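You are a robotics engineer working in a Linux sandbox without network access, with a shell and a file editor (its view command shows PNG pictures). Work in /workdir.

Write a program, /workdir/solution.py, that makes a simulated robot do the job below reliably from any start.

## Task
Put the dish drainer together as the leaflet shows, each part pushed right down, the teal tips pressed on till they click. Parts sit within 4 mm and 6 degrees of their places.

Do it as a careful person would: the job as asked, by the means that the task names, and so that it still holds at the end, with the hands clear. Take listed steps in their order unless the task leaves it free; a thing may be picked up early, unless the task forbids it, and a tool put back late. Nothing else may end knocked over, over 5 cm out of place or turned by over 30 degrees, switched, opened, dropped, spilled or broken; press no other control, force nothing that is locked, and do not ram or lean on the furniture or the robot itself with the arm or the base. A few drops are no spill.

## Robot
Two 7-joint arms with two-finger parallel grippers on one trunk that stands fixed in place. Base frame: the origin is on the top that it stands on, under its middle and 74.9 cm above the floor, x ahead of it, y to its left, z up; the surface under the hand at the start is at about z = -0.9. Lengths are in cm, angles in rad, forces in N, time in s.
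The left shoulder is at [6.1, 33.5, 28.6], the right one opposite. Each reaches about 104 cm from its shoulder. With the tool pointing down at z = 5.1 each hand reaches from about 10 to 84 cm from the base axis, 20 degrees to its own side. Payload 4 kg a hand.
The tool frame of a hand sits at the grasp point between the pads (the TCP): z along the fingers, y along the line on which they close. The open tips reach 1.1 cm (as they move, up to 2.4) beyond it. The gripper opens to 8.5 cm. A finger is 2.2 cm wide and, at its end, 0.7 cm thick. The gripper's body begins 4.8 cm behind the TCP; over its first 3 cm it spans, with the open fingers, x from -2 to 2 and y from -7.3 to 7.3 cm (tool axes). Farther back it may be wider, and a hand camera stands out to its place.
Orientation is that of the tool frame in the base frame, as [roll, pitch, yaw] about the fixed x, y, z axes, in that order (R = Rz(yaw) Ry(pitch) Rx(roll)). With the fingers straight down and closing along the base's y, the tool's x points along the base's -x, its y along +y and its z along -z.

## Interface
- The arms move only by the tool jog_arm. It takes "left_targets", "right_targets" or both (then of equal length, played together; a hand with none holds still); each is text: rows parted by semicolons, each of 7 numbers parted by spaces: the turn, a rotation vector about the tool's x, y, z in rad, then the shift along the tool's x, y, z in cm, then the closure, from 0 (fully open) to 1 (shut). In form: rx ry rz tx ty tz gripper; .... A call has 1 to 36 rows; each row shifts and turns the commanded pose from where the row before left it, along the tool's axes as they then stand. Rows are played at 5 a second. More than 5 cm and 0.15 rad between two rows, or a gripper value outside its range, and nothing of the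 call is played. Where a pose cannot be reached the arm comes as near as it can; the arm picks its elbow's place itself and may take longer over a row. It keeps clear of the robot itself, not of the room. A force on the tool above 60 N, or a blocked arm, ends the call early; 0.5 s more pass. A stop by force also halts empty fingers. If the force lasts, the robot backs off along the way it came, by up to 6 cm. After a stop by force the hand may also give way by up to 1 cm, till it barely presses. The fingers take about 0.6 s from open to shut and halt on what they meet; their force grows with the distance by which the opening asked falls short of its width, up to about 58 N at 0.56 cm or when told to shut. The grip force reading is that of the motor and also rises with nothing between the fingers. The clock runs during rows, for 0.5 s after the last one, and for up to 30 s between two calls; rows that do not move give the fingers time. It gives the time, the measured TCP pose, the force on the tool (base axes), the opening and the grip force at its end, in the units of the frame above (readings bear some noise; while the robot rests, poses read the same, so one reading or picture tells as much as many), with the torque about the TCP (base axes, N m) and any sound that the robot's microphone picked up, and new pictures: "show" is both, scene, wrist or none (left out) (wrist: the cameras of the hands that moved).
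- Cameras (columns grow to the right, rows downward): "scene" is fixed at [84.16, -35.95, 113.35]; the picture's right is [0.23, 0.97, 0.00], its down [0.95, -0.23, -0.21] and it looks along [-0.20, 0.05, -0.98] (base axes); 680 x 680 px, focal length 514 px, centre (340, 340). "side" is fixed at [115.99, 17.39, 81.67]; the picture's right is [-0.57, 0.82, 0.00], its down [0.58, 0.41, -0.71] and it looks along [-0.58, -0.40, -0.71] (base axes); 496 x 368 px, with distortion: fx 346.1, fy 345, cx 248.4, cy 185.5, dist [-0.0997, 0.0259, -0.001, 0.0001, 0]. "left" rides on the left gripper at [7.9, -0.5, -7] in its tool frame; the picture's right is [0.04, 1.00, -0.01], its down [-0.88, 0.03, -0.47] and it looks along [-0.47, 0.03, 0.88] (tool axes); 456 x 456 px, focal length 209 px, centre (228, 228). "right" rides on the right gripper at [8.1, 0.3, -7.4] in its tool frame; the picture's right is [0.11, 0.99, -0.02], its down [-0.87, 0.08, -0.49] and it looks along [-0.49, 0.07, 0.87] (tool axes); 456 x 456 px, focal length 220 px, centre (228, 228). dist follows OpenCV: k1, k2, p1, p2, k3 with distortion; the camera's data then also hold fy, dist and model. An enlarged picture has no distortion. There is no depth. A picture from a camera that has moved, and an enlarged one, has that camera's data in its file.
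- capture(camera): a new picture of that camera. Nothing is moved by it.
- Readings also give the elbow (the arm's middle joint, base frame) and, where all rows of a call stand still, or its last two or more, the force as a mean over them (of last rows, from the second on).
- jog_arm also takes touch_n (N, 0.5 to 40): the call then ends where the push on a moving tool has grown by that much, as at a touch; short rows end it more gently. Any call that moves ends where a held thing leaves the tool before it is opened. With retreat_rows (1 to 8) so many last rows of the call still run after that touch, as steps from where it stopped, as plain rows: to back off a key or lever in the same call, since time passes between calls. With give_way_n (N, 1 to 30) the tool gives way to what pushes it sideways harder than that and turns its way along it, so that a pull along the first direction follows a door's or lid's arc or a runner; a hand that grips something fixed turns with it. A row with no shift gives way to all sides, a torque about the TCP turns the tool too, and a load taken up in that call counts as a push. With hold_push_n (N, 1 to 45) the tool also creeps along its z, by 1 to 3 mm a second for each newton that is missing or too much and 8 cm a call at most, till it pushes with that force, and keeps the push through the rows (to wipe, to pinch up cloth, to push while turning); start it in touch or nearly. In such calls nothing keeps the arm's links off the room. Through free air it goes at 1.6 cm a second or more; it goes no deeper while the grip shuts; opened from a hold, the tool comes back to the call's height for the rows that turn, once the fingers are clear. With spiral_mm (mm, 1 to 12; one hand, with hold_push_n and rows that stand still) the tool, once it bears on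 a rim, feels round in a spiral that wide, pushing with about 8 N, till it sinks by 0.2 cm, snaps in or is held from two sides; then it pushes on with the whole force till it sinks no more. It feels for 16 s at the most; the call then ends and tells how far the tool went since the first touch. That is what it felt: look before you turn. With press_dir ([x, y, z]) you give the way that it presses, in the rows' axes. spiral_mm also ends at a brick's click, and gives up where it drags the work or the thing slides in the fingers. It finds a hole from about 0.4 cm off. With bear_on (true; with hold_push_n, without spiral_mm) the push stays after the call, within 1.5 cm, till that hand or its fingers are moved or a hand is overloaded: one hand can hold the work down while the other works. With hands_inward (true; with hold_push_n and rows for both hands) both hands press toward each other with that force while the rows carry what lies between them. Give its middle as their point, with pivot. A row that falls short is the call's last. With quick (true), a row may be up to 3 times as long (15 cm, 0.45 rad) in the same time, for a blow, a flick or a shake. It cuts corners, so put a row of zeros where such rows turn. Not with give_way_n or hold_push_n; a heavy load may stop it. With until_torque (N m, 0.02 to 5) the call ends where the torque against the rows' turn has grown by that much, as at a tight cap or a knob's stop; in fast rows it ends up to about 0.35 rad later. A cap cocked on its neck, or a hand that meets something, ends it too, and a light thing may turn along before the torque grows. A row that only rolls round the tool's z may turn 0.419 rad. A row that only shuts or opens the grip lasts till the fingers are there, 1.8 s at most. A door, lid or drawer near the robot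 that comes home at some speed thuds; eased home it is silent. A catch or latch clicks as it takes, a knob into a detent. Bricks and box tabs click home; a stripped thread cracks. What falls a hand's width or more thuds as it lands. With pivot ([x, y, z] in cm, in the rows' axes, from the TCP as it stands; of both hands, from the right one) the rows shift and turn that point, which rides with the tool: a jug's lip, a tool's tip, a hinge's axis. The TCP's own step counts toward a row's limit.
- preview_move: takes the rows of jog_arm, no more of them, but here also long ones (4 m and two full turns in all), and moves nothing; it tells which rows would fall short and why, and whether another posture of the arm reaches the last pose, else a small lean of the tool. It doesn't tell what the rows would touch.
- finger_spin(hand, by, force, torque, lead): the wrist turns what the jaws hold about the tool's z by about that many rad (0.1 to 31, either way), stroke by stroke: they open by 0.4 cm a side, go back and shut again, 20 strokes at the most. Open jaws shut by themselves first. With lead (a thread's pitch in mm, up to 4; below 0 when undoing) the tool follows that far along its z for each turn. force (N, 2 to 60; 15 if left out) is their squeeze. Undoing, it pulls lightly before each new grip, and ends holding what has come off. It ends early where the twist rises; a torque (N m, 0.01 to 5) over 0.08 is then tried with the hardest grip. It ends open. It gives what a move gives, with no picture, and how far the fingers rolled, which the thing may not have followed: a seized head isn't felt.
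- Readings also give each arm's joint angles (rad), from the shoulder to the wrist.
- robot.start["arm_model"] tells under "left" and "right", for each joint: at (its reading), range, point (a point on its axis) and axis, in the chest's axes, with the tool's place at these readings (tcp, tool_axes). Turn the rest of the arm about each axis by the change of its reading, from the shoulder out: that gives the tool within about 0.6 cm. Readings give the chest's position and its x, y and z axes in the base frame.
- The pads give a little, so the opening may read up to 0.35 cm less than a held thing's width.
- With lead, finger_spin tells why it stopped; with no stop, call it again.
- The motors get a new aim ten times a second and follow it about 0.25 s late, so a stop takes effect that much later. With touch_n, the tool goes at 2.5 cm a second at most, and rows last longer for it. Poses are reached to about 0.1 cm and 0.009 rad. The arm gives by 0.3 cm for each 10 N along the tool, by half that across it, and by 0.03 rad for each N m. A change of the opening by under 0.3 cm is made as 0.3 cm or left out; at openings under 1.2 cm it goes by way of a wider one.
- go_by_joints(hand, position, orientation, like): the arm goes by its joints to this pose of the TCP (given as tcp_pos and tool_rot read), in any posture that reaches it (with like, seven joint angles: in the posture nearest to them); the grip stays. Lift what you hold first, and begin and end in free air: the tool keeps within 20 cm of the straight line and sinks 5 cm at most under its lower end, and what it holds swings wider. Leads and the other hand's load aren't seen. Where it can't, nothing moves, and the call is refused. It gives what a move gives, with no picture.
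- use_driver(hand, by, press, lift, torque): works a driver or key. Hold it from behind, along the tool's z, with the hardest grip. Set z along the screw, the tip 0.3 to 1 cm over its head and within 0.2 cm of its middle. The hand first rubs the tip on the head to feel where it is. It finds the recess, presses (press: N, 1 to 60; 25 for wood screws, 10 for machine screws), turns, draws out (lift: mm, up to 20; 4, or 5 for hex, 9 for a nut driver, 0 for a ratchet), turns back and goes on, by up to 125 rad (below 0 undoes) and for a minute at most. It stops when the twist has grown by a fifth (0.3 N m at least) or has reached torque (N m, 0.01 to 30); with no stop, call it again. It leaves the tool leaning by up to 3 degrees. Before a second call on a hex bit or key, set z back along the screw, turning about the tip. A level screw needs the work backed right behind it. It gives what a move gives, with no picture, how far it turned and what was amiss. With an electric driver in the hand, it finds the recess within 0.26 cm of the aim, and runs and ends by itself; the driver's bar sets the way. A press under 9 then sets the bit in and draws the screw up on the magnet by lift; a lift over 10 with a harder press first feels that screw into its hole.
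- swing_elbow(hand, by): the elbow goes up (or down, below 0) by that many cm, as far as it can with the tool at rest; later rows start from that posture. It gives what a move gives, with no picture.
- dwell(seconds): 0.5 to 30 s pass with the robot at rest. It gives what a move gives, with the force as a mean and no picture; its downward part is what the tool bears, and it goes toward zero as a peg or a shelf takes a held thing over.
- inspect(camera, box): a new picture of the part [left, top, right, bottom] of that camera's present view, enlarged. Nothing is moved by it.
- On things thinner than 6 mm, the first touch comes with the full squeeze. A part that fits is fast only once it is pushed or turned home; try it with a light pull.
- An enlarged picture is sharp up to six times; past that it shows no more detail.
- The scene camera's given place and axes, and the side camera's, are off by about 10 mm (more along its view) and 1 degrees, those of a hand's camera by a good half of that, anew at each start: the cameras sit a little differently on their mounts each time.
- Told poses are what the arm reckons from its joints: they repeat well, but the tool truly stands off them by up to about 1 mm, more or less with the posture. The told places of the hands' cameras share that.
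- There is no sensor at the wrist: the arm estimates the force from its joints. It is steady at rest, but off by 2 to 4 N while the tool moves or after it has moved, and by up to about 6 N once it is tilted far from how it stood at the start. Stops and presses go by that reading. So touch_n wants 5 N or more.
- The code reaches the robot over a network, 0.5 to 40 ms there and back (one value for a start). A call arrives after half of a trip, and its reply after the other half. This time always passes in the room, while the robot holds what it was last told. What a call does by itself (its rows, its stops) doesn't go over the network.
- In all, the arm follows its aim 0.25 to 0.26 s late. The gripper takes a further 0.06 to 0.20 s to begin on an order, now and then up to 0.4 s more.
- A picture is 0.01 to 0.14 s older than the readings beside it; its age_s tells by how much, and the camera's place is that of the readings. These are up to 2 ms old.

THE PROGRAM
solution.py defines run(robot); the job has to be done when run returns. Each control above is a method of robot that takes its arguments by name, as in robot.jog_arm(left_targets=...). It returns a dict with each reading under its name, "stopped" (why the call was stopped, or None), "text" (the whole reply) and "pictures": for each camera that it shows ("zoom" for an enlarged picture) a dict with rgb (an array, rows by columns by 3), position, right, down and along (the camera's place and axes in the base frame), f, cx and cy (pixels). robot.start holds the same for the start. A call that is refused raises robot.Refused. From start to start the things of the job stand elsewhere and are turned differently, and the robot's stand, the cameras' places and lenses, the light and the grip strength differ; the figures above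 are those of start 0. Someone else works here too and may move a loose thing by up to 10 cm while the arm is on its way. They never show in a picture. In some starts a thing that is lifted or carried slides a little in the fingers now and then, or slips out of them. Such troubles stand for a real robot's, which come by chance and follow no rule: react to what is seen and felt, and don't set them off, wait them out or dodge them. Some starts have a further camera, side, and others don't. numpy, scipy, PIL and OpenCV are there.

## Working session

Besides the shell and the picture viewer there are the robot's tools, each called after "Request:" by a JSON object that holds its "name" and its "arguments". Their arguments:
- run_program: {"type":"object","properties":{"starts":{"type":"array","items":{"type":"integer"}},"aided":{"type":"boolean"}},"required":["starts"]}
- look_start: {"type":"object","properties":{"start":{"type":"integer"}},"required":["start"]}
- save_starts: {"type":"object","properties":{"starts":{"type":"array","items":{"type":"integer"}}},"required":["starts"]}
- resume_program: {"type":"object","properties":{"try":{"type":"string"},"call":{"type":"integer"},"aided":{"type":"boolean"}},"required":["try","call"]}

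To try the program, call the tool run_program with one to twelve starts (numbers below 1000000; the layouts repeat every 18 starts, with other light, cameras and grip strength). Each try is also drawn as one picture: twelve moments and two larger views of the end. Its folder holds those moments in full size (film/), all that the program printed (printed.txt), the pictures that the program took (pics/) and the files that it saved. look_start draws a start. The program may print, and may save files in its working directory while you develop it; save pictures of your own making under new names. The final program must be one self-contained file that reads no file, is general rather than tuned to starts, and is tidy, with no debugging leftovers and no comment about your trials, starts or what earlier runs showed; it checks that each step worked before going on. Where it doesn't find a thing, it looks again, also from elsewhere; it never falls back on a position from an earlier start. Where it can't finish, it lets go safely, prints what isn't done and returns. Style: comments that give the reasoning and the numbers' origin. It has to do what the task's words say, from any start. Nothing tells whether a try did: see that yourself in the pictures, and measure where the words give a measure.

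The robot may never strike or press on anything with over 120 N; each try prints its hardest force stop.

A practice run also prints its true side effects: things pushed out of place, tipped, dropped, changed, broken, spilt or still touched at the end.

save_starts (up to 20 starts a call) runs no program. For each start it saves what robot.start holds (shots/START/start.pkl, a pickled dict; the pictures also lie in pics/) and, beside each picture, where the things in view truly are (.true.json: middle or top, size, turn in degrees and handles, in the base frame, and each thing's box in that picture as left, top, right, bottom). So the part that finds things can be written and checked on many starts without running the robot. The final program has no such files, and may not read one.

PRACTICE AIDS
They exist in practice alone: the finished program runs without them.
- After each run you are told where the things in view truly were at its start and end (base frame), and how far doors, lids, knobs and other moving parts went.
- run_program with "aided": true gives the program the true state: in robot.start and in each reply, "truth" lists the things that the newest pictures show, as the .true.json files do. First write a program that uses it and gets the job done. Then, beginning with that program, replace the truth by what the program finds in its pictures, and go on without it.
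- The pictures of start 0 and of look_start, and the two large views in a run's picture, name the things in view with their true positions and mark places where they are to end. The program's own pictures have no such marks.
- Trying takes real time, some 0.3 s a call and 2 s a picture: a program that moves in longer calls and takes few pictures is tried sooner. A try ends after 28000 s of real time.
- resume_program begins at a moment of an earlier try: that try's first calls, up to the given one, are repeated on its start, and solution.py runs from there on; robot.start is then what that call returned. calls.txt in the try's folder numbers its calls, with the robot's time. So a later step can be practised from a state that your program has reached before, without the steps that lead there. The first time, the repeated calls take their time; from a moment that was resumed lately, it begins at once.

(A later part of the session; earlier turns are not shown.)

```bash
cd /workdir && cat src/i_job.py dev/hooks.py dev/off.py dev/sum.py dev/show.sh dev/ed.py dev/t4.py dev/t3.py
```

```text
# --------------------------------------------------------------------------
# The job.
# --------------------------------------------------------------------------

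PUSHES = (13, 21, 30, 41)   # N, stage by stage; push fits take up to 36 N
FIRM = 21                   # every part is pushed at least this hard
HOVER = 0.7                 # the gap at which a held part is lined up with its place
ATTEMPTS = 4


class Job:
    def __init__(self, robot):
        self.scene = Scene()
        self.rig = Rig(robot, self.scene)
        self.survey, self.planner = Survey(self.rig), Planner(self.rig)
        self.places, self.worker = leaflet(), None
        self.held = None        # the plan by which a part is being held
        self.doubt = None       # a spot where things are not as they were believed to be

    def assemble(self):
        self.survey.begin()
        for place in self.places:
            for _ in range(ATTEMPTS):
                try:
                    self.fit_part(place)
                    break
                except Trouble as trouble:
                    print(trouble)
                    D("TROUBLE", trouble)
                    self.recover()
            else:
                raise Trouble(f"a {place.kind} could not be fitted")
        for arm in self.rig.arms.values():
            self.survey.park(arm)

    def recover(self):
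        scene, arm = self.scene, self.worker
        if self.held and abs(arm.opening - self.held.grasp.width) > 0.2:
            D("  DROPPED at", arm.tool[:3, 3], arm.opening)
            self.doubt = arm.tool[:3, 3]
            scene.things.remove(self.held.part)
            self.held = None
        arm.move(arm.within_reach(raised(arm.aim, max(0, scene.table + 26 - arm.aim[2, 3]))), pace=2)
        if self.doubt is not None:
            spot, self.doubt, self.worker = self.doubt, None, None
            self.survey.search(spot, 16, KIT)
            D("  missing", {kind: self.survey.missing(kind) for kind in KIT if self.survey.missing(kind)}, [(t.kind, t.frame[:3, 3], round(tilt_of(t.frame), 2)) for t in self.loose() if tilt_of(t.frame) > 0.2])
            self.worker = arm
            self.survey.park(self.rig.other(arm))

    def loose(self, *kinds):
        return [part for part in self.scene.all(*kinds or KIT) if not part.place and not part.hand]

    def points(self, *things):
        return np.concatenate([self.scene.shape(t, self.rig.frame_of(t)).corners() for t in things])

    def fit_part(self, place):
        if not self.held:
            self.fetch(place)
        plan = self.held
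        if not (place.holds(self.scene, self.rig.frame_of(plan.part))
                and self.press(plan.arm, self.home_tool(plan.part, place), place)):
            self.bring(plan, place)
            self.insert(plan, place)
        self.let_go(plan)
        self.check(plan, place)

    def fetch(self, place):
        scene = self.scene
        parts = self.loose(place.kind)
        plan = self.planner.plan([part for part in parts if place.holds(scene, part.frame)] or parts, place.frame(scene))
        if not plan:
            raise Trouble(f"no {place.kind} can be taken")
        arm, part, watcher = plan.arm, plan.part, self.rig.other(plan.arm)
        D("=== PLAN", self.places.index(place), part.kind, arm.side, "cost %.1f" % plan.cost, "at", part.frame[:3, 3], "lean %.2f" % np.arccos(-plan.pick[2, 2].clip(-1, 1)), "open %.1f" % plan.opening)
        if arm is not self.worker:
            self.survey.park(watcher)
            self.survey.park(arm)
            self.worker = arm
        above = raised(place.frame(scene), place.depth * scene.scale + HOVER)
        tools = [self.planner.lifted(part.frame @ plan.pick, part.frame[2, 3]), above @ plan.put]
        lookout = self.planner.lookout(watcher, part, above, tools)
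        if lookout is not watcher.aim:
            watcher.travel(lookout, OVER_LEAFLET, opening=WIDE)
        self.take(plan)

    def take(self, plan):
        scene, arm, part = self.scene, plan.arm, plan.part
        clear = scene.table + OVER_KIT * scene.scale + 3

        def poses():
            tool = stood_up(part.frame) @ plan.pick
            return tool, tool @ pose((0, 0, (clear - tool[2, 3]) / tool[2, 2]))

        arm.travel(poses()[1], clear if arm.aim[2, 3] < OVER_LEAFLET - 3 else OVER_LEAFLET, opening=WIDE)
        self.doubt, before = part.frame[:3, 3], part.frame
        around = [thing for thing in self.loose() if length((thing.frame - before)[:2, 3]) < 14 and thing is not part]
        views = self.rig.look(arm.side, self.points(part), 2)
        share, count = scene.locate(part, settling(part), views)
        D("pre-grasp", round(share, 2), count, (part.frame - before)[:3, 3], turn_of(part.frame @ inverse(before)))
        if share < SURE or length((part.frame - before)[:3, 3]) > 0.6:
            raise Trouble(f"the {part.kind} is no longer where it was")
        if around and self.survey.review(around, self.rig.look(arm.side, self.points(*around), 2)):
            raise Trouble(f"something near the {part.kind} has been moved")
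        tool, start = poses()
        arm.move(start, opening=plan.opening, rest=2)
        if arm.lower(tool, -tool[:3, 2]) > 0.25:
            raise Trouble(f"the hand met something on its way down to the {part.kind}")
        arm.grip(0)
        D("gripped", arm.opening, "of %.2f" % plan.grasp.width, arm.reading("force"), (inverse(tool) @ arm.tool)[:3, 3])
        if abs(arm.opening - plan.grasp.width) > 0.2:
            arm.grip(plan.opening)
            arm.move(start, pace=1.5)
            raise Trouble(f"the fingers missed the {part.kind}")
        part.frame, part.hand = inverse(plan.pick), arm.side
        self.held, self.grip, self.doubt = plan, part.frame, None

    def bring(self, plan, place):
        scene, arm, part = self.scene, plan.arm, plan.part
        top = self.planner.lifted(arm.aim, self.points(part)[:, 2].min())
        if top[2, 3] > arm.aim[2, 3] + 2.5:
            arm.move(raised(arm.aim, 2.5), pace=0.8)
            arm.move(top, pace=2.5)
        for _ in range(3):
            home = place.frame(scene)
            arm.move(self.planner.lifted(home @ plan.put, home[2, 3]), pace=3.5, rest=1)
            self.watch_base(arm)
            if length((place.frame(scene) - home)[:3, 3]) < 1:
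                break
        self.sight(plan, place)

    def watch_base(self, arm):
        base = self.points(self.scene.base)
        if not self.survey.follow_base(self.rig.look(self.rig.other(arm).side, base, 6) + self.rig.look(arm.side, base, 2)):
            raise Trouble("the base is no longer where it was")

    def line_up(self, plan, place):
        height = place.depth * self.scene.scale + HOVER
        for _ in range(3):
            plan.arm.move(raised(self.home_tool(plan.part, place), height), pace=2, rest=1)
            self.sight(plan, place)
            miss = inverse(place.frame(self.scene)) @ self.rig.frame_of(plan.part)
            if length(miss[:2, 3]) < 0.2:
                break

    def home_tool(self, part, place):
        return place.frame(self.scene, self.rig.frame_of(part)) @ inverse(part.frame)

    def sight(self, plan, place):
        scene, arm, part, host = self.scene, plan.arm, plan.part, place.host(self.scene)
        points = np.r_[self.points(part), [raised(place.frame(scene), place.depth - 2)[:3, 3]]]
        views = [view for camera in (arm.side, self.rig.other(arm).side) for view in self.rig.look(camera, points, 3)]
        play = np.array([0.2, 0.03, 0.2, 0.03 if "hoop" in part.kind else 0.01, 0.06, 0.005])
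        part.frame = self.grip
        for slid in (1, 3, 3, 1):
            in_hand = play * [slid, 1, slid, slid, slid, slid], inverse(part.frame) @ pose(plan.grasp.contact)
            free = {host: leeway(0.2, 0.05, 0.02, 0.02), scene.base: leeway(0.3, 0.05, 1e-4, 0.01), part: in_hand}
            before = {thing: thing.frame for thing in free}
            result = scene.fit(free, views, [0.4] + FROM_NEAR, sway=0.1, hunt=[part])
            D("  sight", slid, arm.opening, *["%s %.2f/%d %s %s;" % (t.kind, *result[t], (t.frame - before[t])[:3, 3].round(2), turn_of(t.frame @ inverse(before[t]))) for t in free])
            if result[part][0] > SURE:
                break
        if result[part][0] < FOUND:
            raise Trouble(f"the {part.kind} is not seen in the hand")
        if length((part.frame - self.grip)[:3, 3]) > 0.4:
            D("  SLID")
            self.grip = part.frame

    def insert(self, plan, place):
        arm, part, depth = plan.arm, plan.part, place.depth * self.scene.scale
        for dx, dy in [(0, 0), (0, 0), (0.15, 0), (-0.15, 0), (0, 0.12), (0, -0.12)]:
            self.line_up(plan, place)
            home = self.home_tool(part, place) @ pose((dx, dy, 0))
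            arm.move(raised(home, depth + HOVER))
            if self.press(arm, home, place):
                return
            D("  RETRY")
            arm.move(raised(home, depth + HOVER), pace=0.5)
        raise Trouble(f"the {part.kind} does not go in")

    def press(self, arm, home, place):
        clicks = self.rig.clicks
        short = arm.lower(raised(home, -1.2), pace=0.3) - 1.2
        D("  touch %.2f" % short, (arm.tool - home)[:3, 3], arm.reading("force"))
        for force in PUSHES:
            before = np.inf
            while -0.6 < short < before - 0.25:
                arm.bear(force)
                before, short = short, arm.tool[2, 3] - home[2, 3]
                D("  push", force, (arm.tool - home)[:3, 3], turn_of(arm.tool @ inverse(home)), arm.reading("force"), arm.opening)
            if force >= FIRM and (self.rig.clicks > clicks if place.kind == "tip" else short < 0.2):
                break
        if arm.push:
            arm.bear(0)
        return self.rig.clicks > clicks if place.kind == "tip" else short < place.depth * self.scene.scale - 0.5

    def let_go(self, plan):
        arm, part = plan.arm, plan.part
        part.frame, part.hand, self.held = self.rig.frame_of(part), None, None
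        arm.grip(plan.grasp.width + LET_GO)
        D("  released", (arm.tool - arm.aim)[:3, 3], arm.opening, arm.reading("force"))
        arm.move(arm.aim @ pose((0, 0, -3)), pace=1)
        arm.move(raised(arm.aim, self.scene.table + OVER_KIT + 5 - arm.aim[2, 3]))
        arm.grip(WIDE)

    def check(self, plan, place):
        scene, part = self.scene, plan.part
        self.watch_base(plan.arm)
        views = [view for arm in (plan.arm, self.rig.other(plan.arm)) for view in self.rig.look(arm.side, self.points(part), 3)]
        part.frame = place.frame(scene)
        free = {place.host(scene): leeway(0.1, 0.05, 0.01, 0.02), scene.base: leeway(0.3, 0.05, 1e-4, 0.01), part: leeway(0.1, 0.5, 0.03, 0.03)}
        share, count = scene.fit(free, views, FROM_GUESS + FROM_NEAR[2:], sway=0.1)[part]
        off = inverse(place.frame(scene)) @ part.frame
        D("  CHECK %.2f" % share, count, off[:3, 3], turn_of(off), "tilt %.3f" % tilt_of(part.frame), "base", scene.base.frame[:3, 3])
        if share < FOUND or length(off[:3, 3]) > 0.35:
            self.doubt = part.frame[:3, 3]
            raise Trouble(f"the {part.kind} does not sit in its place")
        part.place, place.part = place, part


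def stood_up(frame):
    """A standing part's pose without the slight lean that its stand allows."""
    if tilt_of(frame) > 0.15:
        return frame
    return pose(apply(frame, UP) - UP, (0, 0, yaw_of(frame)))


def run(robot):
    try:
        Job(robot).assemble()
    except Trouble as trouble:
        print(trouble)


# ---- DEV HOOKS
import pickle, time, os
np.set_printoptions(precision=3,suppress=True,linewidth=200)
_views=[]; _calls=[]; _t0=time.time(); _rig=[]
_out=open('dev.txt','w')
def D(*a):
    print('%6.1f'%(_rig[0].state['t'] if _rig else 0),'#%d'%len(_calls),*a,file=_out,flush=True)
_look=Rig.look
def _look2(self,camera,*a,**k):
    vs=_look(self,camera,*a,**k)
    for i,v in enumerate(vs):
        v.n=len(_views)
        _views.append(dict(camera=camera,tools=v.tools,robot=vars(v.robot),station=v.station,t=self.state['t'],call=len(_calls)-len(vs)+i+1,mounts=dict(self.scene.mounts),scale=self.scene.scale,
            things=[(t.kind,t.frame.copy(),t.hand,t.place is not None) for t in self.scene.things],truth=self.state.get('truth')))
    return vs
Rig.look=_look2
_call=Rig.call
def _call2(self,name,**k):
    if not _rig: _rig.append(self)
    t=time.time(); r=_call(self,name,**k)
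    _calls.append((name,k,{a:b for a,b in r.items() if a not in('pictures',)},time.time()-t))
    ex={a:b for a,b in r.items() if a not in self.robot.start and a not in('taken','truth') and 'mean force' not in a and 'joints allow' not in a and 'stopped in' not in a and a!='stops so far'}
    if name!='inspect' and (r['stopped'] or ex): D('   >',name,{a:b for a,b in k.items() if 'targets' not in a},(r['stopped'] or '')[:90].replace('the force on the tool changed by as much as was asked','touch'),ex)
    return r
Rig.call=_call2
_run=run
def run(robot):
    try: _run(robot)
    finally:
        pickle.dump((_views,_calls),open('log.pkl','wb'))
        D('real %.0f s; calls %.0f s of which pictures %.0f s (%d)'%(time.time()-_t0,sum(c[3] for c in _calls),sum(c[3] for c in _calls if c[0]=='inspect'),len(_views)))
from common import *
import time,sys
for _f in sorted(glob.glob('/workdir/src/[a-z]_*.py')): exec(compile(open(_f).read(),_f,'exec'))
np.set_printoptions(precision=3,suppress=True,linewidth=200,legacy='1.25')
def D(*a): print(*a)
NAMES={'drainer base':'base','tall black hoop':'tall hoop','low teal hoop':'low hoop','cutlery holder':'holder','black peg':'peg','teal tip':'tip','black divider':'divider'}
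def true_things(T):
    return [Thing(NAMES[t['name']],pose(t['centre'][:2]+[t['foot_top_z'][0]],(0,0,np.radians(t['yaw']+90*('hoop' in t['name']))))) for t in T if t['name'] in NAMES]
class Run:
    def __init__(s,d):
        s.d=d=glob.glob('/workdir/runs/'+d)[0]; s.meta,s.calls=pickle.load(open(d+'/log.pkl','rb'))
        s.files=sorted(glob.glob(d+'/pics/*_zoom.png'),key=lambda f:int(os.path.basename(f).split('_')[0])); s.start=int(d.split('start')[1].split('_')[0])
        s.scene=Scene()
        L=[i for i in starts() if i%18==s.start%18][0]; s.T=sorted(truth(L),key=lambda t:t['name']!='drainer base')
    def view(s,i):
        m=s.meta[i]; v=View(loadpic(s.files[i]),m['camera'],s.scene.mounts,m['tools'],Shape(**m['robot'])); v.station=m['station']; v.n=i; return v
    def views(s,c0,c1): return [s.view(i) for i,m in enumerate(s.meta) if c0<=m['call']<=c1]
    def restore(s,i):
        m=s.meta[i]; s.scene.mounts.update(m['mounts']); s.scene.scale=m['scale']; s.scene.things=[]
        for k,f,h,p in m['things']:
            t=Thing(k,f.copy()); t.hand=h; s.scene.things.append(t)
def overlay(sc,v,things=None,gain=1.):
    im=np.clip(v.rgb*gain,0,255).astype(np.uint8)
    for t in sc.things if things is None else things:
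        e=sc.edges(t,v)
        if len(e):
            o,c=e.measure(.15)
            for p,oo,cc in zip(v.project(e.place),o,c): cv2.circle(im,(int(p[0]*16),int(p[1]*16)),10,(0,255,0) if cc>.4 and abs(oo)<max(.06,.8*v.pixel_at(e.place)) else (255,0,0),-1,cv2.LINE_AA,4)
    cv2.putText(im,f'{v.n} {v.camera}',(3,14),0,.5,(255,255,0),1)
    return cv2.resize(im,(456,456*im.shape[0]//im.shape[1]),interpolation=cv2.INTER_AREA)
# one line per part
import sys,re,glob
for d in sorted(sum([glob.glob('/workdir/runs/'+a) for a in sys.argv[1:]],[])):
    out=[];cur=None;odd=[]
    for l in open(d+'/dev.txt'):
        w=l.split()
        if len(w)<3: continue
        if w[2]=='===': cur=dict(n=w[4],pre='',si=[],to=[],f=0,ck='');out.append(cur)
        elif w[2]=='pre-grasp': cur['pre']=w[3]
        elif w[2]=='sight': cur['si'].append(float(re.findall(r' ([\d.]+)/\d+',l)[-1]))
        elif w[2]=='touch': cur['to'].append(w[3])
        elif w[2]=='push': cur['f']=max(cur['f'],int(w[3]))
        elif w[2]=='CHECK':
            v=[float(x) for x in re.findall(r'\[(.*?)\]',l)[0].split()]; cur['ck']=(float(w[3]),(v[0]**2+v[1]**2)**.5,v[2],float(re.findall(r'tilt ([\d.]+)',l)[0]))
        elif w[2] in('TROUBLE','SLID','DROPPED','BASE','RETRY','gone?','missing','RELAY','FINAL') or w[2]=='>' and 'touch' not in l.split('}',1)[1] and 'snap' not in l: odd.append(re.sub(r'\s+',' ',l.replace('np.float64','').replace('array',''))[:170]+(' (part %s)'%cur['n'] if cur else ''))
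    C=[c['ck'] for c in out if c['ck']] or [(0,0,0,0)]
    print(d.split('/')[-1],'plans',len(out),'min pre',min([c['pre'] for c in out if c['pre']]+['9']),'min sight',min(sum([c['si'] for c in out],[9])),'forces>21',[(c['n'],c['f']) for c in out if c['f']>21],
      'check: share>=%.2f lat<=%.2f z %.2f..%.2f tilt<=%.3f'%(min(c[0] for c in C),max(c[1] for c in C),min(c[2] for c in C),max(c[2] for c in C),max(c[3] for c in C)),'|',l.strip()[:26])
    for o in odd[:14]: print('   ',o)
#!/bin/bash
grep -v -e ' guess' -e confirm -e 'touch; the c' -e 'hand): touch' -e released -e "{'stops so far': [0-9]*}$" /workdir/runs/$1/dev.txt | sed 's/np.float64//g; s/  */ /g; s/\[ /[/g; s/ \]/]/g; s/\b0\./\./g' | cut -c1-${2:-220}
def sub(f,*pairs):
    f='/workdir/'+f; s=open(f).read()
    for a,b in pairs:
        assert s.count(a)==1,(f,a,s.count(a)); s=s.replace(a,b)
    open(f,'w').write(s)
def between(f,a,b,new):
    f='/workdir/'+f; s=open(f).read(); assert s.count(a)==1,(a,s.count(a)); i=s.index(a); j=s.index(b,i+len(a)) if b else len(s)
    open(f,'w').write(s[:i]+new+s[j:])
from off import *
class Fake:
    Refused=Exception
    def __init__(s,i): s.start=load(i)
for i in [int(a) for a in sys.argv[1:]] or [26 if i==8 else i for i in range(18)]:
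    T=sorted(truth(i),key=lambda t:t['name']!='drainer base'); sc=Scene(); rig=Rig(Fake(i),sc); sc.things=true_things(T); sc.scale=T[0]['size'][0]/30
    P=Planner(rig); t=time.time(); out=[]
    for pl in leaflet():
        parts=[p for p in sc.all(pl.kind) if not p.place]
        if not parts: continue
        p=P.plan(parts,pl.frame(sc))
        if p is None: out.append('NONE'); part=parts[0]
        else:
            part=p.part; tl=np.degrees(np.arccos(-p.pick[2,2]))
            out.append('%s%.1f'%(p.arm.side[0],p.cost)+('/%.0f'%tl if tl>1 else ''))
        pl.part=part; part.place=pl; part.frame=pl.frame(sc)
    print(i,' '.join(o+(' |' if k in(2,5,6,7,11) else '') for k,o in enumerate(out)),'%.0fs'%(time.time()-t),flush=True)
# part finding on the survey pictures of runs
from off import *
import off
class FR: pass
log=[]
off.D=lambda *a: log.append(a)
for name in sys.argv[1:]:
    r=Run(name); sc=r.scene; rig=FR(); rig.scene=sc; S=Survey(rig); t0=time.time(); log.clear()
    key=[tuple(k for k,*_ in m['things']) for m in r.meta]
    groups=[[i for i,_ in g] for k,g in itertools.groupby(enumerate(key),lambda e:e[1]) if len(k)>=3][:2]
    r.restore(groups[0][0])
    for g,tray in zip(groups,sc.all('peg tray')+sc.all('hoop tray')):
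        S.find_parts([r.view(i) for i in g],tray.frame[:3,3],14,[k for k in KIT if ('hoop' in k)==('hoop' in tray.kind)],True)
    TT=true_things(r.T); out={}; bad=[]
    for l in log:
        if l[0]=='  confirm':
            d=min([length(l[4][:2]-t.frame[:2,3]) for t in TT if t.kind==l[1]]+[9])
            if d<.8 or l[2]>.6: out.setdefault(l[1],[]).append('%.2f/%.1f'%(l[2],d))
            else: bad.append((l[2],l[1]))
    print(name,'; '.join(k[:4]+' '+' '.join(v) for k,v in out.items()).replace('0.','.'),'| false',sorted(bad)[-2:],{k:S.missing(k) for k in KIT if S.missing(k)},'%.0fs'%(time.time()-t0))
```

View /workdir/start0/pics/000_scene.png

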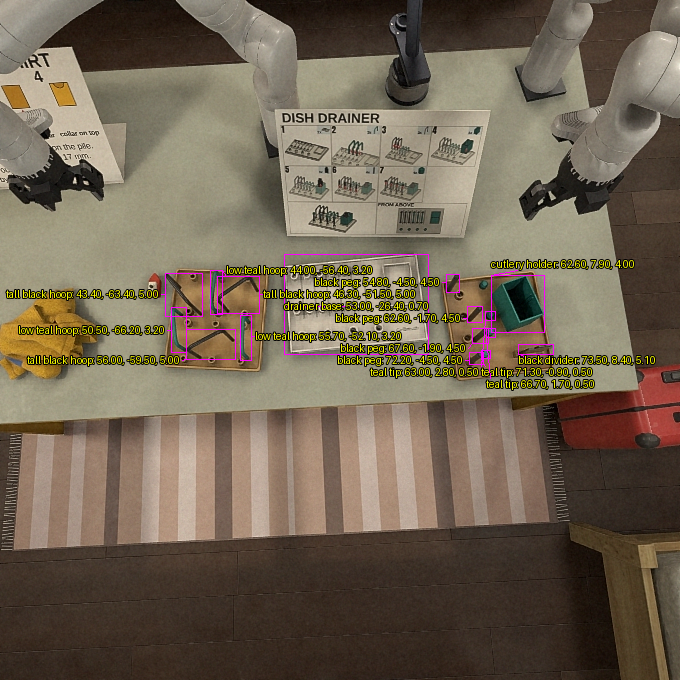

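```bash
cd /workdir && ls runs | tail -20; python3 dev/sum.py '012*'; bash dev/show.sh 012_start5 200 | sed -n 1,75p
```

```text
002_start0
004_start1
005_start1
006_start1
007_start0
007_start26
008_start1
008_start10
009_start1
009_start10
010_start1
010_start10
011_start1
011_start3
012_start1
012_start3
012_start4
012_start5
012_start1 plans 16 min pre 0.73 min sight 0.76 forces>21 [('7', 41)] check: share>=0.94 lat<=0.19 z -0.07..0.14 tilt<=0.017 | 730.8 #616 real 1029 s; ca
     193.6 #163 SLID  (part 1)
     195.9 #166 SLID  (part 1)
012_start3 plans 11 min pre 0.65 min sight 0.88 forces>21 [] check: share>=0.85 lat<=0.11 z -0.07..0.04 tilt<=0.014 | 537.0 #455 real 623 s; cal
     394.4 #337 TROUBLE the divider is no longer where it was  (part 7)
     419.7 #364 missing {} []  (part 7)
     432.1 #367 TROUBLE the divider is no longer where it was  (part 7)
     458.0 #394 missing {} []  (part 7)
     470.3 #397 TROUBLE the divider is no longer where it was  (part 7)
     498.6 #425 missing {} []  (part 7)
     510.8 #428 TROUBLE the divider is no longer where it was  (part 7)
     537.0 #455 missing {} []  (part 7)
012_start4 plans 19 min pre 0.77 min sight 0.78 forces>21 [('7', 41)] check: share>=0.85 lat<=0.15 z -0.07..0.10 tilt<=0.023 | 877.1 #726 real 1181 s; ca
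     250.6 #212 TROUBLE the tall hoop is no longer where it was  (part 3)
     269.6 #239 missing {} []  (part 3)
     318.3 #278 > jog_arm {} stopped in row 5 (right hand): the held thing left the tool; the commanded pose is now the {'heard': 'thud'}  (part 4)
     318.3 #278 TROUBLE the right arm did not get there: stopped in row 5 (right hand): the held thing left the tool; the commanded pose is now the measured one  (part 4)
     318.3 #278 DROPPED at [ 69.84 -44.14 24.82] 0.0  (part 4)
     337.7 #305 missing {} []  (part 4)
     387.2 #348 SLID  (part 5)
     467.4 #411 SLID  (part 7)
     776.1 #637 TROUBLE the fingers missed the tip  (part 14)
     796.7 #664 gone? tip 0.0 270 [63.555 24.956 0.177]  (part 14)
     796.7 #664 missing {} []  (part 14)
     818.0 #678 SLID  (part 14)
012_start5 plans 17 min pre 0.85 min sight 0.2 forces>21 [('7', 41), ('12', 30), ('13', 41), ('14', 41), ('15', 41)] check: share>=0.85 lat<=0.31 z -0.11..0.12 tilt<=0.134 | 760.9 #664 real 1150 s; ca
     317.7 #283 SLID  (part 5)
     497.3 #429 TROUBLE the peg is no longer where it was  (part 10)
     519.3 #457 missing {} []  (part 10)
     712.5 #626 TROUBLE the tip is not seen in the hand  (part 15)
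     717.0 #632 SLID  (part 15)
     732.1 #642 RETRY  (part 15)
 59.4 #38 lock 1.0 [-.254 .626 .028]
 59.4 #38 lock 1.0 [-.244 .633 -.076]
 59.4 #38 lock 1.0 [-.28 .893 .052]
 59.4 #38 lock 1.0 [-.458 .724 -.099]
 59.4 #38 lock .99 [-.278 .829 -.185]
 59.4 #38 CAL0 29.54306892206224 [45.994 -3.695 -.752] [-.348 .714 -.204] [.008 .001 -.003]
 59.4 #39 CAL1 29.60101870113901 [45.993 -3.721 -.71] [-.345 .632 -.336] [.006 .002 -.007] [1. .874] 21
 86.7 #66 lock 1.0 [.493 .361 -.355]
 86.7 #66 lock 1.0 [.803 .353 -.325]
 86.7 #66 lock 1.0 [.945 .306 -.339]
 86.7 #66 lock 1.0 [.75 .213 -.336]
 86.7 #66 lock 1.0 [.769 .314 -.34]
 86.7 #66 CAL0 29.575721962356464 [46.048 -3.769 -.799] [.755 .252 -.228] [-. .001 -.005]
 86.7 #67 CAL1 29.597758147272774 [46.042 -3.761 -.753] [.785 .209 -.303] [-.002 -.001 .005] [1. .859] 21
 133.1 #119 === PLAN 0 low hoop right cost .1 at [46.657 -27.368 -.26] lean .00 open 2.4
 144.9 #123 pre-grasp .98 189 [.028 .012 -.] [.007 .006 .001]
 151.0 #127 gripped .78 of .79 [-1.9, -1.3, 1.4] [.017 .08 .09]
 156.1 #134 sight 1 .78 base 1.00/1398 [-.06 .15 -.09] [-. -. .003]; low hoop .97/254 [. -.02 -.05] [.01 .002 .001];
 158.3 #137 sight 1 .78 base .99/1088 [.03 . -.] [-. -. .]; low hoop .96/313 [.07 -.06 -.05] [.01 .006 -.001];
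 163.1 #140 touch -.01 [-.012 .018 -.012] [-2.4, -1.5, .4]
 165.0 #141 push 13 [-.032 -.022 -.032] [.002 -.001 -.001] [-2.3, -.9, 14.1] .78
 166.9 #142 push 21 [-.022 -.032 -.032] [.003 .001 .001] [-1.7, -.3, 20.8] .78
 173.6 #151 CHECK .96 334 [.014 .072 -.018] [.005 .003 -.001] tilt .006 base [46.041 -3.792 -.703]
 173.6 #151 === PLAN 1 low hoop right cost .6 at [43.274 -39.495 -.262] lean .15 open 2.4
 177.1 #153 pre-grasp 1.0 225 [-.016 .097 -.001] [.025 -.008 .005]
 183.2 #157 gripped .78 of .79 [-1.0, -.6, 1.1] [.049 -.056 .1]
 188.7 #164 sight 1 .78 base 1.00/1275 [-.14 .09 -.11] [-. -. .003]; low hoop .97/246 [-.14 .17 -.12] [-.017 -.003 -.003];
 190.9 #167 sight 1 .78 base .99/986 [.07 .03 -.02] [-. -. .]; low hoop .96/270 [.01 .06 -.09] [-.013 -.002 -.003];
 195.8 #170 touch -.02 [.051 -.011 -.02] [-2.2, .4, -.7]
 197.7 #171 push 13 [.051 -.021 -.03] [-.003 -.002 .003] [-2.4, -.3, 15.2] .78
 199.6 #172 push 21 [.051 -.031 -.04] [-.002 -.002 .003] [-.4, .4, 19.6] .78
 206.1 #181 CHECK .94 301 [.011 -.011 -.021] [-.01 .005 .004] tilt .011 base [46.061 -3.851 -.712]
 206.1 #181 === PLAN 2 low hoop right cost 9.1 at [55.522 -40.118 -.265] lean .33 open 1.4
 213.0 #183 pre-grasp .98 230 [-.127 -.093 -.003] [-.004 .033 .003]
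 219.6 #187 gripped .81 of .79 [-.1, -.2, .6] [-.008 .035 .007]
 225.1 #194 sight 1 .81 base .98/879 [-.09 .11 -.1] [-. -. .002]; low hoop .97/238 [.01 -.09 -.01] [.024 -.002 .003];
 227.3 #197 sight 1 .81 base .95/914 [.03 .02 -.01] [-. -. .]; low hoop .95/236 [.03 -.14 -.] [.025 -.004 -.001];
 232.1 #200 touch -.09 [-.008 -.015 -.086] [-3.5, -2.6, 1.3]
 234.0 #201 push 13 [-.018 -.035 -.086] [. .002 -.001] [-3.4, -2.1, 11.3] .81
 235.9 #202 push 21 [-.018 -.055 -.086] [. .002 -.001] [-2.3, -1.3, 21.2] .81
 242.7 #211 CHECK .94 284 [.003 .058 -.022] [.002 .009 .001] tilt .010 base [46.08 -3.796 -.713]
 242.7 #211 === PLAN 3 tall hoop right cost .0 at [46.773 -35.219 -.268] lean .00 open 2.4
 246.0 #213 pre-grasp .98 216 [-.048 .138 .001] [.007 .004 .003]
 250.9 #217 gripped .78 of .79 [-2.8, -2.3, .5] [.02 -.015 .036]
 255.6 #224 sight 1 .78 base .96/816 [-.11 .1 -.1] [-. -. .003]; tall hoop .97/261 [.18 .07 -.01] [-.005 .007 -.001];
 257.8 #227 sight 1 .78 base .94/834 [.02 .01 -.02] [-. -. .001]; tall hoop .98/322 [.22 .08 .02] [-.008 .002 .];
 262.5 #230 touch -.04 [-.008 .056 -.04] [-.6, -.6, 1.5]
 264.4 #231 push 13 [.012 -.004 -.05] [-.001 -.002 .002] [-1.1, -1.0, 13.0] .78
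 266.3 #232 push 21 [-.018 -.004 -.08] [.002 -.004 .001] [-.3, -.7, 21.8] .78
 273.2 #241 CHECK 1.00 366 [.037 -.066 -.032] [-.007 .001 .004] tilt .006 base [46.068 -3.818 -.779]
 273.2 #241 === PLAN 4 tall hoop right cost .0 at [54.878 -43.017 -.314] lean .00 open 2.4
 276.6 #243 pre-grasp 1.0 206 [-.346 .258 .007] [.035 .034 .002]
 281.9 #247 gripped .78 of .79 [-2.0, -.6, -.2] [-.003 .012 .085]
 287.2 #254 sight 1 .78 base .93/675 [-.12 .15 -.07] [. -. .002]; tall hoop .97/252 [.37 . -.09] [.004 .004 .001];
 289.4 #257 sight 1 .78 base .91/668 [-.01 -.02 -.05] [-. -. -.001]; tall hoop .97/272 [.29 -.06 -.04] [.008 -.011 .005];
 294.2 #260 touch -.03 [.047 .003 -.03] [-2.6, -.9, .6]
 296.1 #261 push 13 [.057 -.037 -.04] [. -.001 -.004] [-1.4, -1.2, 14.6] .78
 298.0 #262 push 21 [.057 -.037 -.04] [-.002 -.001 -.004] [-2.7, -1.4, 21.5] .78
 304.5 #271 CHECK .98 317 [.077 -.083 -.04] [-.012 -.001 -.004] tilt .012 base [46.048 -3.829 -.778]
 304.5 #271 === PLAN 5 tall hoop right cost .1 at [58.071 -31.012 -.265] lean .00 open 2.4
 307.8 #273 pre-grasp 1.0 209 [-.226 .283 .01] [.041 .032 -.01]
 312.6 #276 gripped .78 of .79 [.4, .3, -1.3] [-.018 -.024 .087]
 317.7 #283 sight 1 .78 base .92/521 [-.14 .15 -.08] [. -. .003]; tall hoop .97/238 [.46 .09 -.01] [-.006 .004 -.];
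 317.7 #283 SLID
 319.9 #286 sight 1 .78 base .92/570 [.04 .01 -.03] [-. -. -.]; tall hoop .96/278 [-.06 -.06 .02] [.003 -.013 .001];
 324.6 #289 touch -.07 [.001 .061 -.065] [-2.1, -.4, 1.9]
 326.5 #290 push 13 [.041 -.009 -.055] [.002 -.002 -.002] [-1.1, -.3, 14.5] .78
 328.4 #291 push 21 [.021 -.069 -.065] [.006 -.002 -.002] [-.2, -.3, 20.7] .78
 335.4 #300 CHECK .97 298 [.087 -.016 -.025] [.001 -.009 -.002] tilt .009 base [46.066 -3.828 -.781]
 335.4 #300 === PLAN 6 holder left cost .1 at [53.471 32.302 -.246] lean .00 open 7.1
 351.6 #305 pre-grasp .97 454 [-.034 .067 -.001] [.004 .002 -.]
 358.0 #309 gripped 5.55 of 5.52 [-.7, -.5, .5] [.035 -.065 -.11]
 363.2 #316 sight 1 5.55 base .89/453 [-.06 -.03 .01] [-. -. -.003]; holder 1.00/488 [. -.04 .18] [.002 -.001 .];
 365.6 #319 sight 1 5.55 base .82/440 [.06 .06 .02] [-. . .]; holder .88/513 [-.06 .06 .19] [-.01 -.005 .001];
 370.4 #322 touch -.06 [.058 .055 -.058] [.1, -.2, 2.2]
```

```bash
cd /workdir && bash dev/show.sh 012_start5 190 | sed -n '76,200p' | cut -c1-190
```

```text
 372.3 #323 push 13 [-.012 .125 -.108] [-.004 -. -.] [1.8, -.7, 11.2] 5.55
 374.2 #324 push 21 [-.002 .155 -.128] [-.005 -.005 -.003] [1.9, -1.5, 24.4] 5.55
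 380.9 #333 CHECK 1.00 668 [.061 .045 -.081] [-.003 .001 -.001] tilt .003 base [46.03 -3.684 -.693]
 380.9 #333 === PLAN 7 divider left cost .3 at [63.884 30.704 -.263] lean .00 open 2.0
 385.2 #335 pre-grasp .85 143 [-.003 -.182 -.008] [-.024 -.001 -.005]
 390.0 #339 gripped .4 of .39 [1.7, -.6, 1.6] [.003 .03 .036]
 395.3 #346 sight 1 .4 holder .97/395 [-.1 .02 -.] [-. .003 -.]; base .87/346 [-.1 .02 -.03] [. -. -.]; divider .96/203 [-.01 -.03 -.08] [.001 .005 .007];
 397.0 #349 sight 1 .4 holder .99/444 [.03 -. .01] [. .002 .]; base .84/338 [.01 .01 -.] [. -. .001]; divider .88/219 [.02 .04 -.13] [-.003 .007 .01];
 405.6 #352 touch .23 [.07 .035 .226] [1.4, -.5, 1.5]
 407.5 #353 push 13 [.09 .025 .216] [-.004 .001 -.002] [1.8, -1.4, 13.3] .4
 409.4 #354 push 21 [.05 .045 .206] [-.004 -.003 -.002] [1.8, -1.9, 21.0] .4
 411.3 #355 push 30 [.04 .045 .206] [-.004 -.003 -.002] [1.8, -1.7, 30.6] .4
 413.2 #356 push 41 [. .025 .206] [.001 -.005 -.004] [2.2, -2.0, 40.2] .4
 419.9 #365 CHECK .85 184 [.045 .309 .125] [.024 -.001 .018] tilt .023 base [46.049 -3.754 -.657]
 419.9 #365 === PLAN 8 peg left cost .4 at [62.808 19.176 -.26] lean .15 open 2.8
 432.1 #369 pre-grasp .85 128 [.042 -.002 -.] [-.001 -.005 .]
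 438.1 #373 gripped 1.15 of 1.18 [1.0, -.5, .8] [-.028 -.021 -.047]
 443.8 #380 sight 1 1.15 base .92/705 [.07 -.05 -.04] [. -. -.001]; peg 1.00/107 [.06 -.01 -.04] [-.002 .001 -.];
 446.1 #383 sight 1 1.15 base .92/661 [-.03 .06 -.14] [. -. .]; peg .92/127 [-.01 .01 .06] [-.002 . -.];
 451.3 #386 touch .06 [.027 -.046 .057] [-.4, -2.2, 2.0]
 453.2 #387 push 13 [.007 -.026 .057] [-.001 -.004 .] [.9, -3.3, 12.7] 1.15
 455.1 #388 push 21 [.007 .014 .047] [-.005 -.002 .001] [.8, -2.4, 21.4] 1.15
 461.8 #397 CHECK .98 199 [.013 -.057 -.03] [-.005 -.007 .002] tilt .008 base [46.024 -3.581 -.88]
 461.8 #397 === PLAN 9 peg left cost .1 at [56.855 17.523 -.255] lean .00 open 2.8
 464.9 #399 pre-grasp .88 130 [.355 .076 -.02] [.01 -.038 -.001]
 470.7 #403 gripped 1.15 of 1.18 [-1.8, -.6, 1.9] [.012 -.028 -.055]
 475.6 #410 sight 1 1.15 base .89/785 [-.05 -.2 .09] [. -. -.002]; peg 1.00/111 [.12 -.06 -.] [.003 -.006 .];
 477.9 #413 sight 1 1.15 base .86/744 [.03 -.02 -.05] [. . .001]; peg .94/127 [.15 -.01 .03] [-. -.01 -.];
 483.2 #416 touch .04 [.023 -.006 .038] [1.3, -1.1, 1.8]
 485.1 #417 push 13 [.043 -.006 .028] [-.002 -. -.] [2.3, -1.5, 13.5] 1.15
 487.0 #418 push 21 [.053 -.006 .028] [-.003 -.001 .001] [2.9, -1.5, 21.6] 1.15
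 494.3 #427 CHECK .96 179 [.034 -.014 -.049] [. -.004 .002] tilt .003 base [46.004 -3.661 -.784]
 494.3 #427 === PLAN 10 peg left cost .0 at [51.173 18.256 -.226] lean .00 open 2.8
 497.3 #429 pre-grasp .88 128 [.674 -.101 -.063] [-.011 -.077 .]
 497.3 #429 TROUBLE the peg is no longer where it was
 519.3 #457 missing {} []
 519.3 #457 === PLAN 10 peg left cost .0 at [52.196 18.007 -.3] lean .00 open 2.8
 526.1 #460 pre-grasp .95 128 [-.33 .164 -.] [.014 .04 -.]
 532.8 #464 gripped 1.15 of 1.18 [.1, -1.3, -.9] [-.004 .059 -.1]
 537.7 #471 sight 1 1.15 base .90/661 [-.04 -.11 .04] [. . -.001]; peg 1.00/117 [.17 -.05 .03] [.008 -.004 .];
 540.0 #474 sight 1 1.15 base .86/666 [.04 -.01 -.03] [. . .001]; peg .94/139 [.21 -.03 .03] [.005 -.004 .];
 545.2 #477 touch .01 [.038 .025 .011] [1.5, -1.0, 1.1]
 547.1 #478 push 13 [.028 .035 .011] [-.002 -.001 .002] [2.4, -2.3, 12.5] 1.15
 549.0 #479 push 21 [.028 .015 .011] [.002 -.002 .004] [2.1, -.7, 21.8] 1.15
 555.8 #488 CHECK .91 193 [.018 .003 -.111] [-. -.001 -.001] tilt .001 base [45.971 -3.639 -.773]
 555.8 #488 === PLAN 11 peg left cost .0 at [47.257 16.929 -.221] lean .00 open 2.8
 558.1 #490 pre-grasp .89 130 [.545 .068 -.048] [.01 -.061 -.001]
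 563.9 #494 gripped 1.15 of 1.18 [1.1, -1.5, 1.9] [.009 .027 -.029]
 568.4 #501 sight 1 1.15 base .83/497 [-.05 -.11 .03] [. . .]; peg 1.00/115 [.29 -.05 -.02] [.008 -.002 -.];
 570.6 #504 sight 1 1.15 base .88/441 [.06 .03 .] [. . .]; peg .91/139 [.35 -.03 -.01] [.004 -.005 .];
 575.7 #507 touch -.01 [.071 -.008 -.015] [.3, -.3, 1.3]
 577.6 #508 push 13 [.041 .012 -.015] [-.001 . .] [.2, -.4, 12.9] 1.15
 579.5 #509 push 21 [.031 .002 -.015] [. -.001 .] [.3, -.9, 21.9] 1.15
 586.2 #518 CHECK .93 189 [.012 -.028 -.072] [-.003 . -.] tilt .003 base [45.972 -3.643 -.746]
 586.2 #518 === PLAN 12 tip left cost .2 at [48.238 24.739 -.125] lean .00 open 3.3
 589.0 #520 pre-grasp 1.0 90 [.011 .058 .] [-.006 -.005 .]
 597.6 #524 gripped 1.64 of 1.68 [.8, -.5, .0] [-. .027 .137]
 603.5 #531 sight 1 1.64 peg 1.00/212 [-.01 -.09 -.04] [-.002 .003 .]; base .85/514 [.04 -.07 -.01] [. . -.002]; tip .93/46 [-.02 -.01 .07] [-.004 -.002 -.];
 604.9 #534 sight 1 1.64 peg .99/193 [-.06 .01 .01] [-.002 -.001 -.]; base .85/522 [-.03 -. -.03] [. . .001]; tip .91/46 [.01 -. .02] [-.001 .007 .];
 609.3 #537 touch .68 [.046 -.029 .68] [1.0, -.2, -.9]
 611.2 #538 push 13 [-.044 .011 .65] [-. .002 -.] [1.0, -.8, 12.4] 1.64
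 613.1 #539 push 21 [-.054 .031 .5] [-.001 .004 .001] [.8, -.9, 20.2] 1.64
 615.0 #540 > jog_arm {'hold_push_n': 30, 'press_dir': [.030811651019662198, .007578375058979033, .9994964784294681]} {'heard': 'snap'}
 615.0 #540 push 30 [-.184 .141 -.07] [.007 .006 -.005] [-.7, -1.1, 27.0] 1.64
 616.9 #541 push 30 [-.154 .081 -.14] [.007 .006 -.005] [-.2, -1.3, 29.4] 1.64
 623.4 #550 CHECK .99 169 [.037 -.021 -.097] [.003 .016 .] tilt .022 base [45.974 -3.637 -.804]
 623.4 #550 === PLAN 13 tip left cost .0 at [62.827 23.201 -.126] lean .00 open 3.3
 626.9 #552 pre-grasp 1.0 90 [.062 .023 .] [-.007 .008 .]
 635.4 #556 gripped 1.64 of 1.68 [.6, .6, 1.0] [.025 -.043 -.124]
 640.7 #563 sight 1 1.64 peg .99/202 [.02 -.15 -.01] [-.001 -.003 -.]; base .83/493 [-.01 -.17 .03] [. . -.]; tip .88/49 [-.09 -.01 .28] [-.001 -.004 -.];
 642.2 #566 sight 1 1.64 peg .98/191 [-.02 . -.03] [-.002 . -.]; base .83/431 [-.01 -.01 -.03] [. . .001]; tip .85/46 [-.04 -.02 .24] [. .001 -.];
 646.5 #569 touch .77 [.07 -.055 .773] [.5, .0, .9]
 648.4 #570 push 13 [-.02 .025 .763] [.002 .003 .001] [1.1, -.3, 13.0] 1.64
 650.3 #571 push 21 [.06 .015 .643] [.002 .003 .003] [1.5, -.9, 20.4] 1.64
 652.2 #572 push 30 [.02 .025 .463] [.003 .001 .005] [1.9, -1.1, 28.9] 1.64
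 654.1 #573 > jog_arm {'hold_push_n': 41, 'press_dir': [.031061200583286642, .002897330313602104, .999513285202042]} {'heard': 'snap'}
 654.1 #573 push 41 [-.2 .205 -1.597] [.009 .012 -.] [-.2, -.8, 33.0] 1.61
 660.5 #582 CHECK 1.00 163 [.028 -.027 .021] [-.016 .033 .] tilt .044 base [45.978 -3.688 -.758]
 660.5 #582 === PLAN 14 tip left cost .1 at [59.161 21.559 -.122] lean .00 open 3.3
 664.2 #584 pre-grasp 1.0 90 [-.007 .037 -.] [-.005 -.004 .]
 672.1 #588 gripped 1.64 of 1.68 [-1.2, .2, .5] [.036 .027 .049]
 677.7 #595 sight 1 1.64 peg .96/191 [-. -.14 .01] [-.003 . -.]; base .80/439 [-.02 -.13 -.] [. . .001]; tip .87/46 [-.06 -.04 .12] [-.001 -.004 -.];
 679.1 #598 sight 1 1.64 peg .96/179 [.01 .03 -.05] [-.001 -.001 .]; base .80/404 [.01 .01 -.07] [. . .]; tip .93/46 [-.02 -.01 .09] [-.001 .003 -.];
 683.4 #601 touch .77 [.073 -.001 .771] [.4, -1.0, -.4]
 685.2 #602 push 13 [.033 .049 .741] [.004 -.002 .] [1.4, -2.2, 13.2] 1.64
 687.1 #603 push 21 [-.067 .059 .631] [.005 .007 .002] [2.4, -2.1, 20.4] 1.64
 689.1 #604 push 30 [-.047 .029 .511] [.005 .004 .002] [3.1, -1.9, 29.0] 1.64
 691.0 #605 > jog_arm {'hold_push_n': 41, 'press_dir': [.030888485772644355, -.0026348315770244753, .9995193640491316]} {'heard': 'snap'}
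 691.0 #605 push 41 [-.287 .219 -1.009] [.013 .011 .002] [.0, .3, 36.2] 1.64
 697.5 #614 CHECK .98 159 [.032 -.023 .001] [-.02 .034 .] tilt .055 base [45.97 -3.705 -.795]
 697.5 #614 === PLAN 15 tip left cost .1 at [54.877 21.761 -.132] lean .00 open 3.3
 700.1 #616 pre-grasp 1.0 89 [-.047 -.095 -.] [.007 .001 -.]
 708.0 #619 gripped 1.67 of 1.68 [1.0, -.2, .2] [.002 -.075 .08]
 712.5 #626 sight 1 1.61 peg .97/185 [.01 -.11 -.01] [.001 -.002 .]; base .88/335 [-.01 -.13 .02] [. . .001]; tip .69/52 [-.26 .02 .23] [-.003 -.118 -.];
 712.5 #626 sight 3 1.61 peg .96/185 [-. -.01 .] [-.001 . -.]; base .88/334 [. -. .] [. . .]; tip .59/58 [-.22 -.02 .22] [.013 -.021 .001];
 712.5 #626 sight 3 1.61 peg .96/185 [. -. .] [-. . .]; base .88/335 [. -. .] [. . -.]; tip .20/20 [-.08 -. .08] [.003 -.011 .001];
 712.5 #626 sight 1 1.61 peg .96/185 [-. . -.] [-. . .]; base .88/335 [-. . -.] [. . -.]; tip .20/20 [-.02 -.01 .04] [.001 -.002 .];
 712.5 #626 TROUBLE the tip is not seen in the hand
 717.0 #632 sight 1 1.61 peg .96/187 [-. -.06 .01] [.001 . .]; base .89/326 [. -.06 .01] [. . .001]; tip .67/42 [-.1 .01 -.1] [-.001 -.024 .];
 717.0 #632 sight 3 1.61 peg .96/187 [-. -. .] [-. . -.]; base .89/327 [. -. .] [. . .]; tip .65/43 [.18 -.01 -.3] [.004 -.023 .001];
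 717.0 #632 sight 3 1.61 peg .96/187 [. -. .] [. . .]; base .89/327 [-. -. .] [. . -.]; tip .67/43 [.13 .01 -.16] [-.024 .018 -.];
 717.0 #632 sight 1 1.61 peg .95/188 [-. . -.] [-. -. -.]; base .89/335 [. .01 -.01] [. . .]; tip .88/41 [-.44 .04 .04] [.005 -.038 .];
 717.0 #632 SLID
 719.5 #635 sight 1 1.61 peg .96/161 [.03 .02 -.01] [-. -.001 -.]; base .88/302 [.04 .01 -.02] [. . .001]; tip .78/49 [-. . .01] [. -.052 -.];
 724.5 #638 touch -.34 [.035 -.082 -.335] [.5, -.8, 3.4]
 726.4 #639 push 13 [-.075 .058 -.385] [.006 .004 -.002] [-.1, .3, 13.9] 1.61
 728.3 #640 push 21 [-.155 .118 -.485] [.004 -.001 -.002] [-.2, -.2, 20.9] 1.61
 730.2 #641 push 30 [-.135 .108 -.655] [.001 .001 -.002] [.5, -.6, 30.4] 1.61
 732.1 #642 RETRY
 734.5 #646 sight 1 1.61 peg .90/164 [.04 . .03] [-.007 -.003 -.]; base .89/299 [-.02 .04 -.01] [. . -.]; tip .73/49 [-.12 -.01 .1] [-.001 -.097 .];
 738.4 #649 touch 1.05 [.064 -.023 1.066] [.5, -.8, .6]
 740.3 #650 push 13 [-.046 .117 1.046] [.003 .005 .] [-.3, -.2, 12.2] 1.61
 742.2 #651 push 21 [-.096 .097 1.026] [.004 .002 -.] [-1.3, .9, 20.9] 1.61
 744.1 #652 push 30 [-.216 .087 .946] [.001 .005 -.001] [-2.5, .7, 30.8] 1.61
 746.0 #653 > jog_arm {'hold_push_n': 41, 'press_dir': [-.14128471359923858, .013848386289622847, .9898721395793383]} {'heard': 'snap'}
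 746.0 #653 push 41 [-.746 .607 -2.774] [.024 .036 .004] [2.6, -2.0, 3.0] 1.49
 752.7 #662 CHECK .95 153 [-.092 -.013 -.045] [-.11 .059 -.002] tilt .134 base [45.898 -3.682 -.782]
 760.9 #664 real 1150 s; calls 1051 s of which pictures 120 s (307)
```

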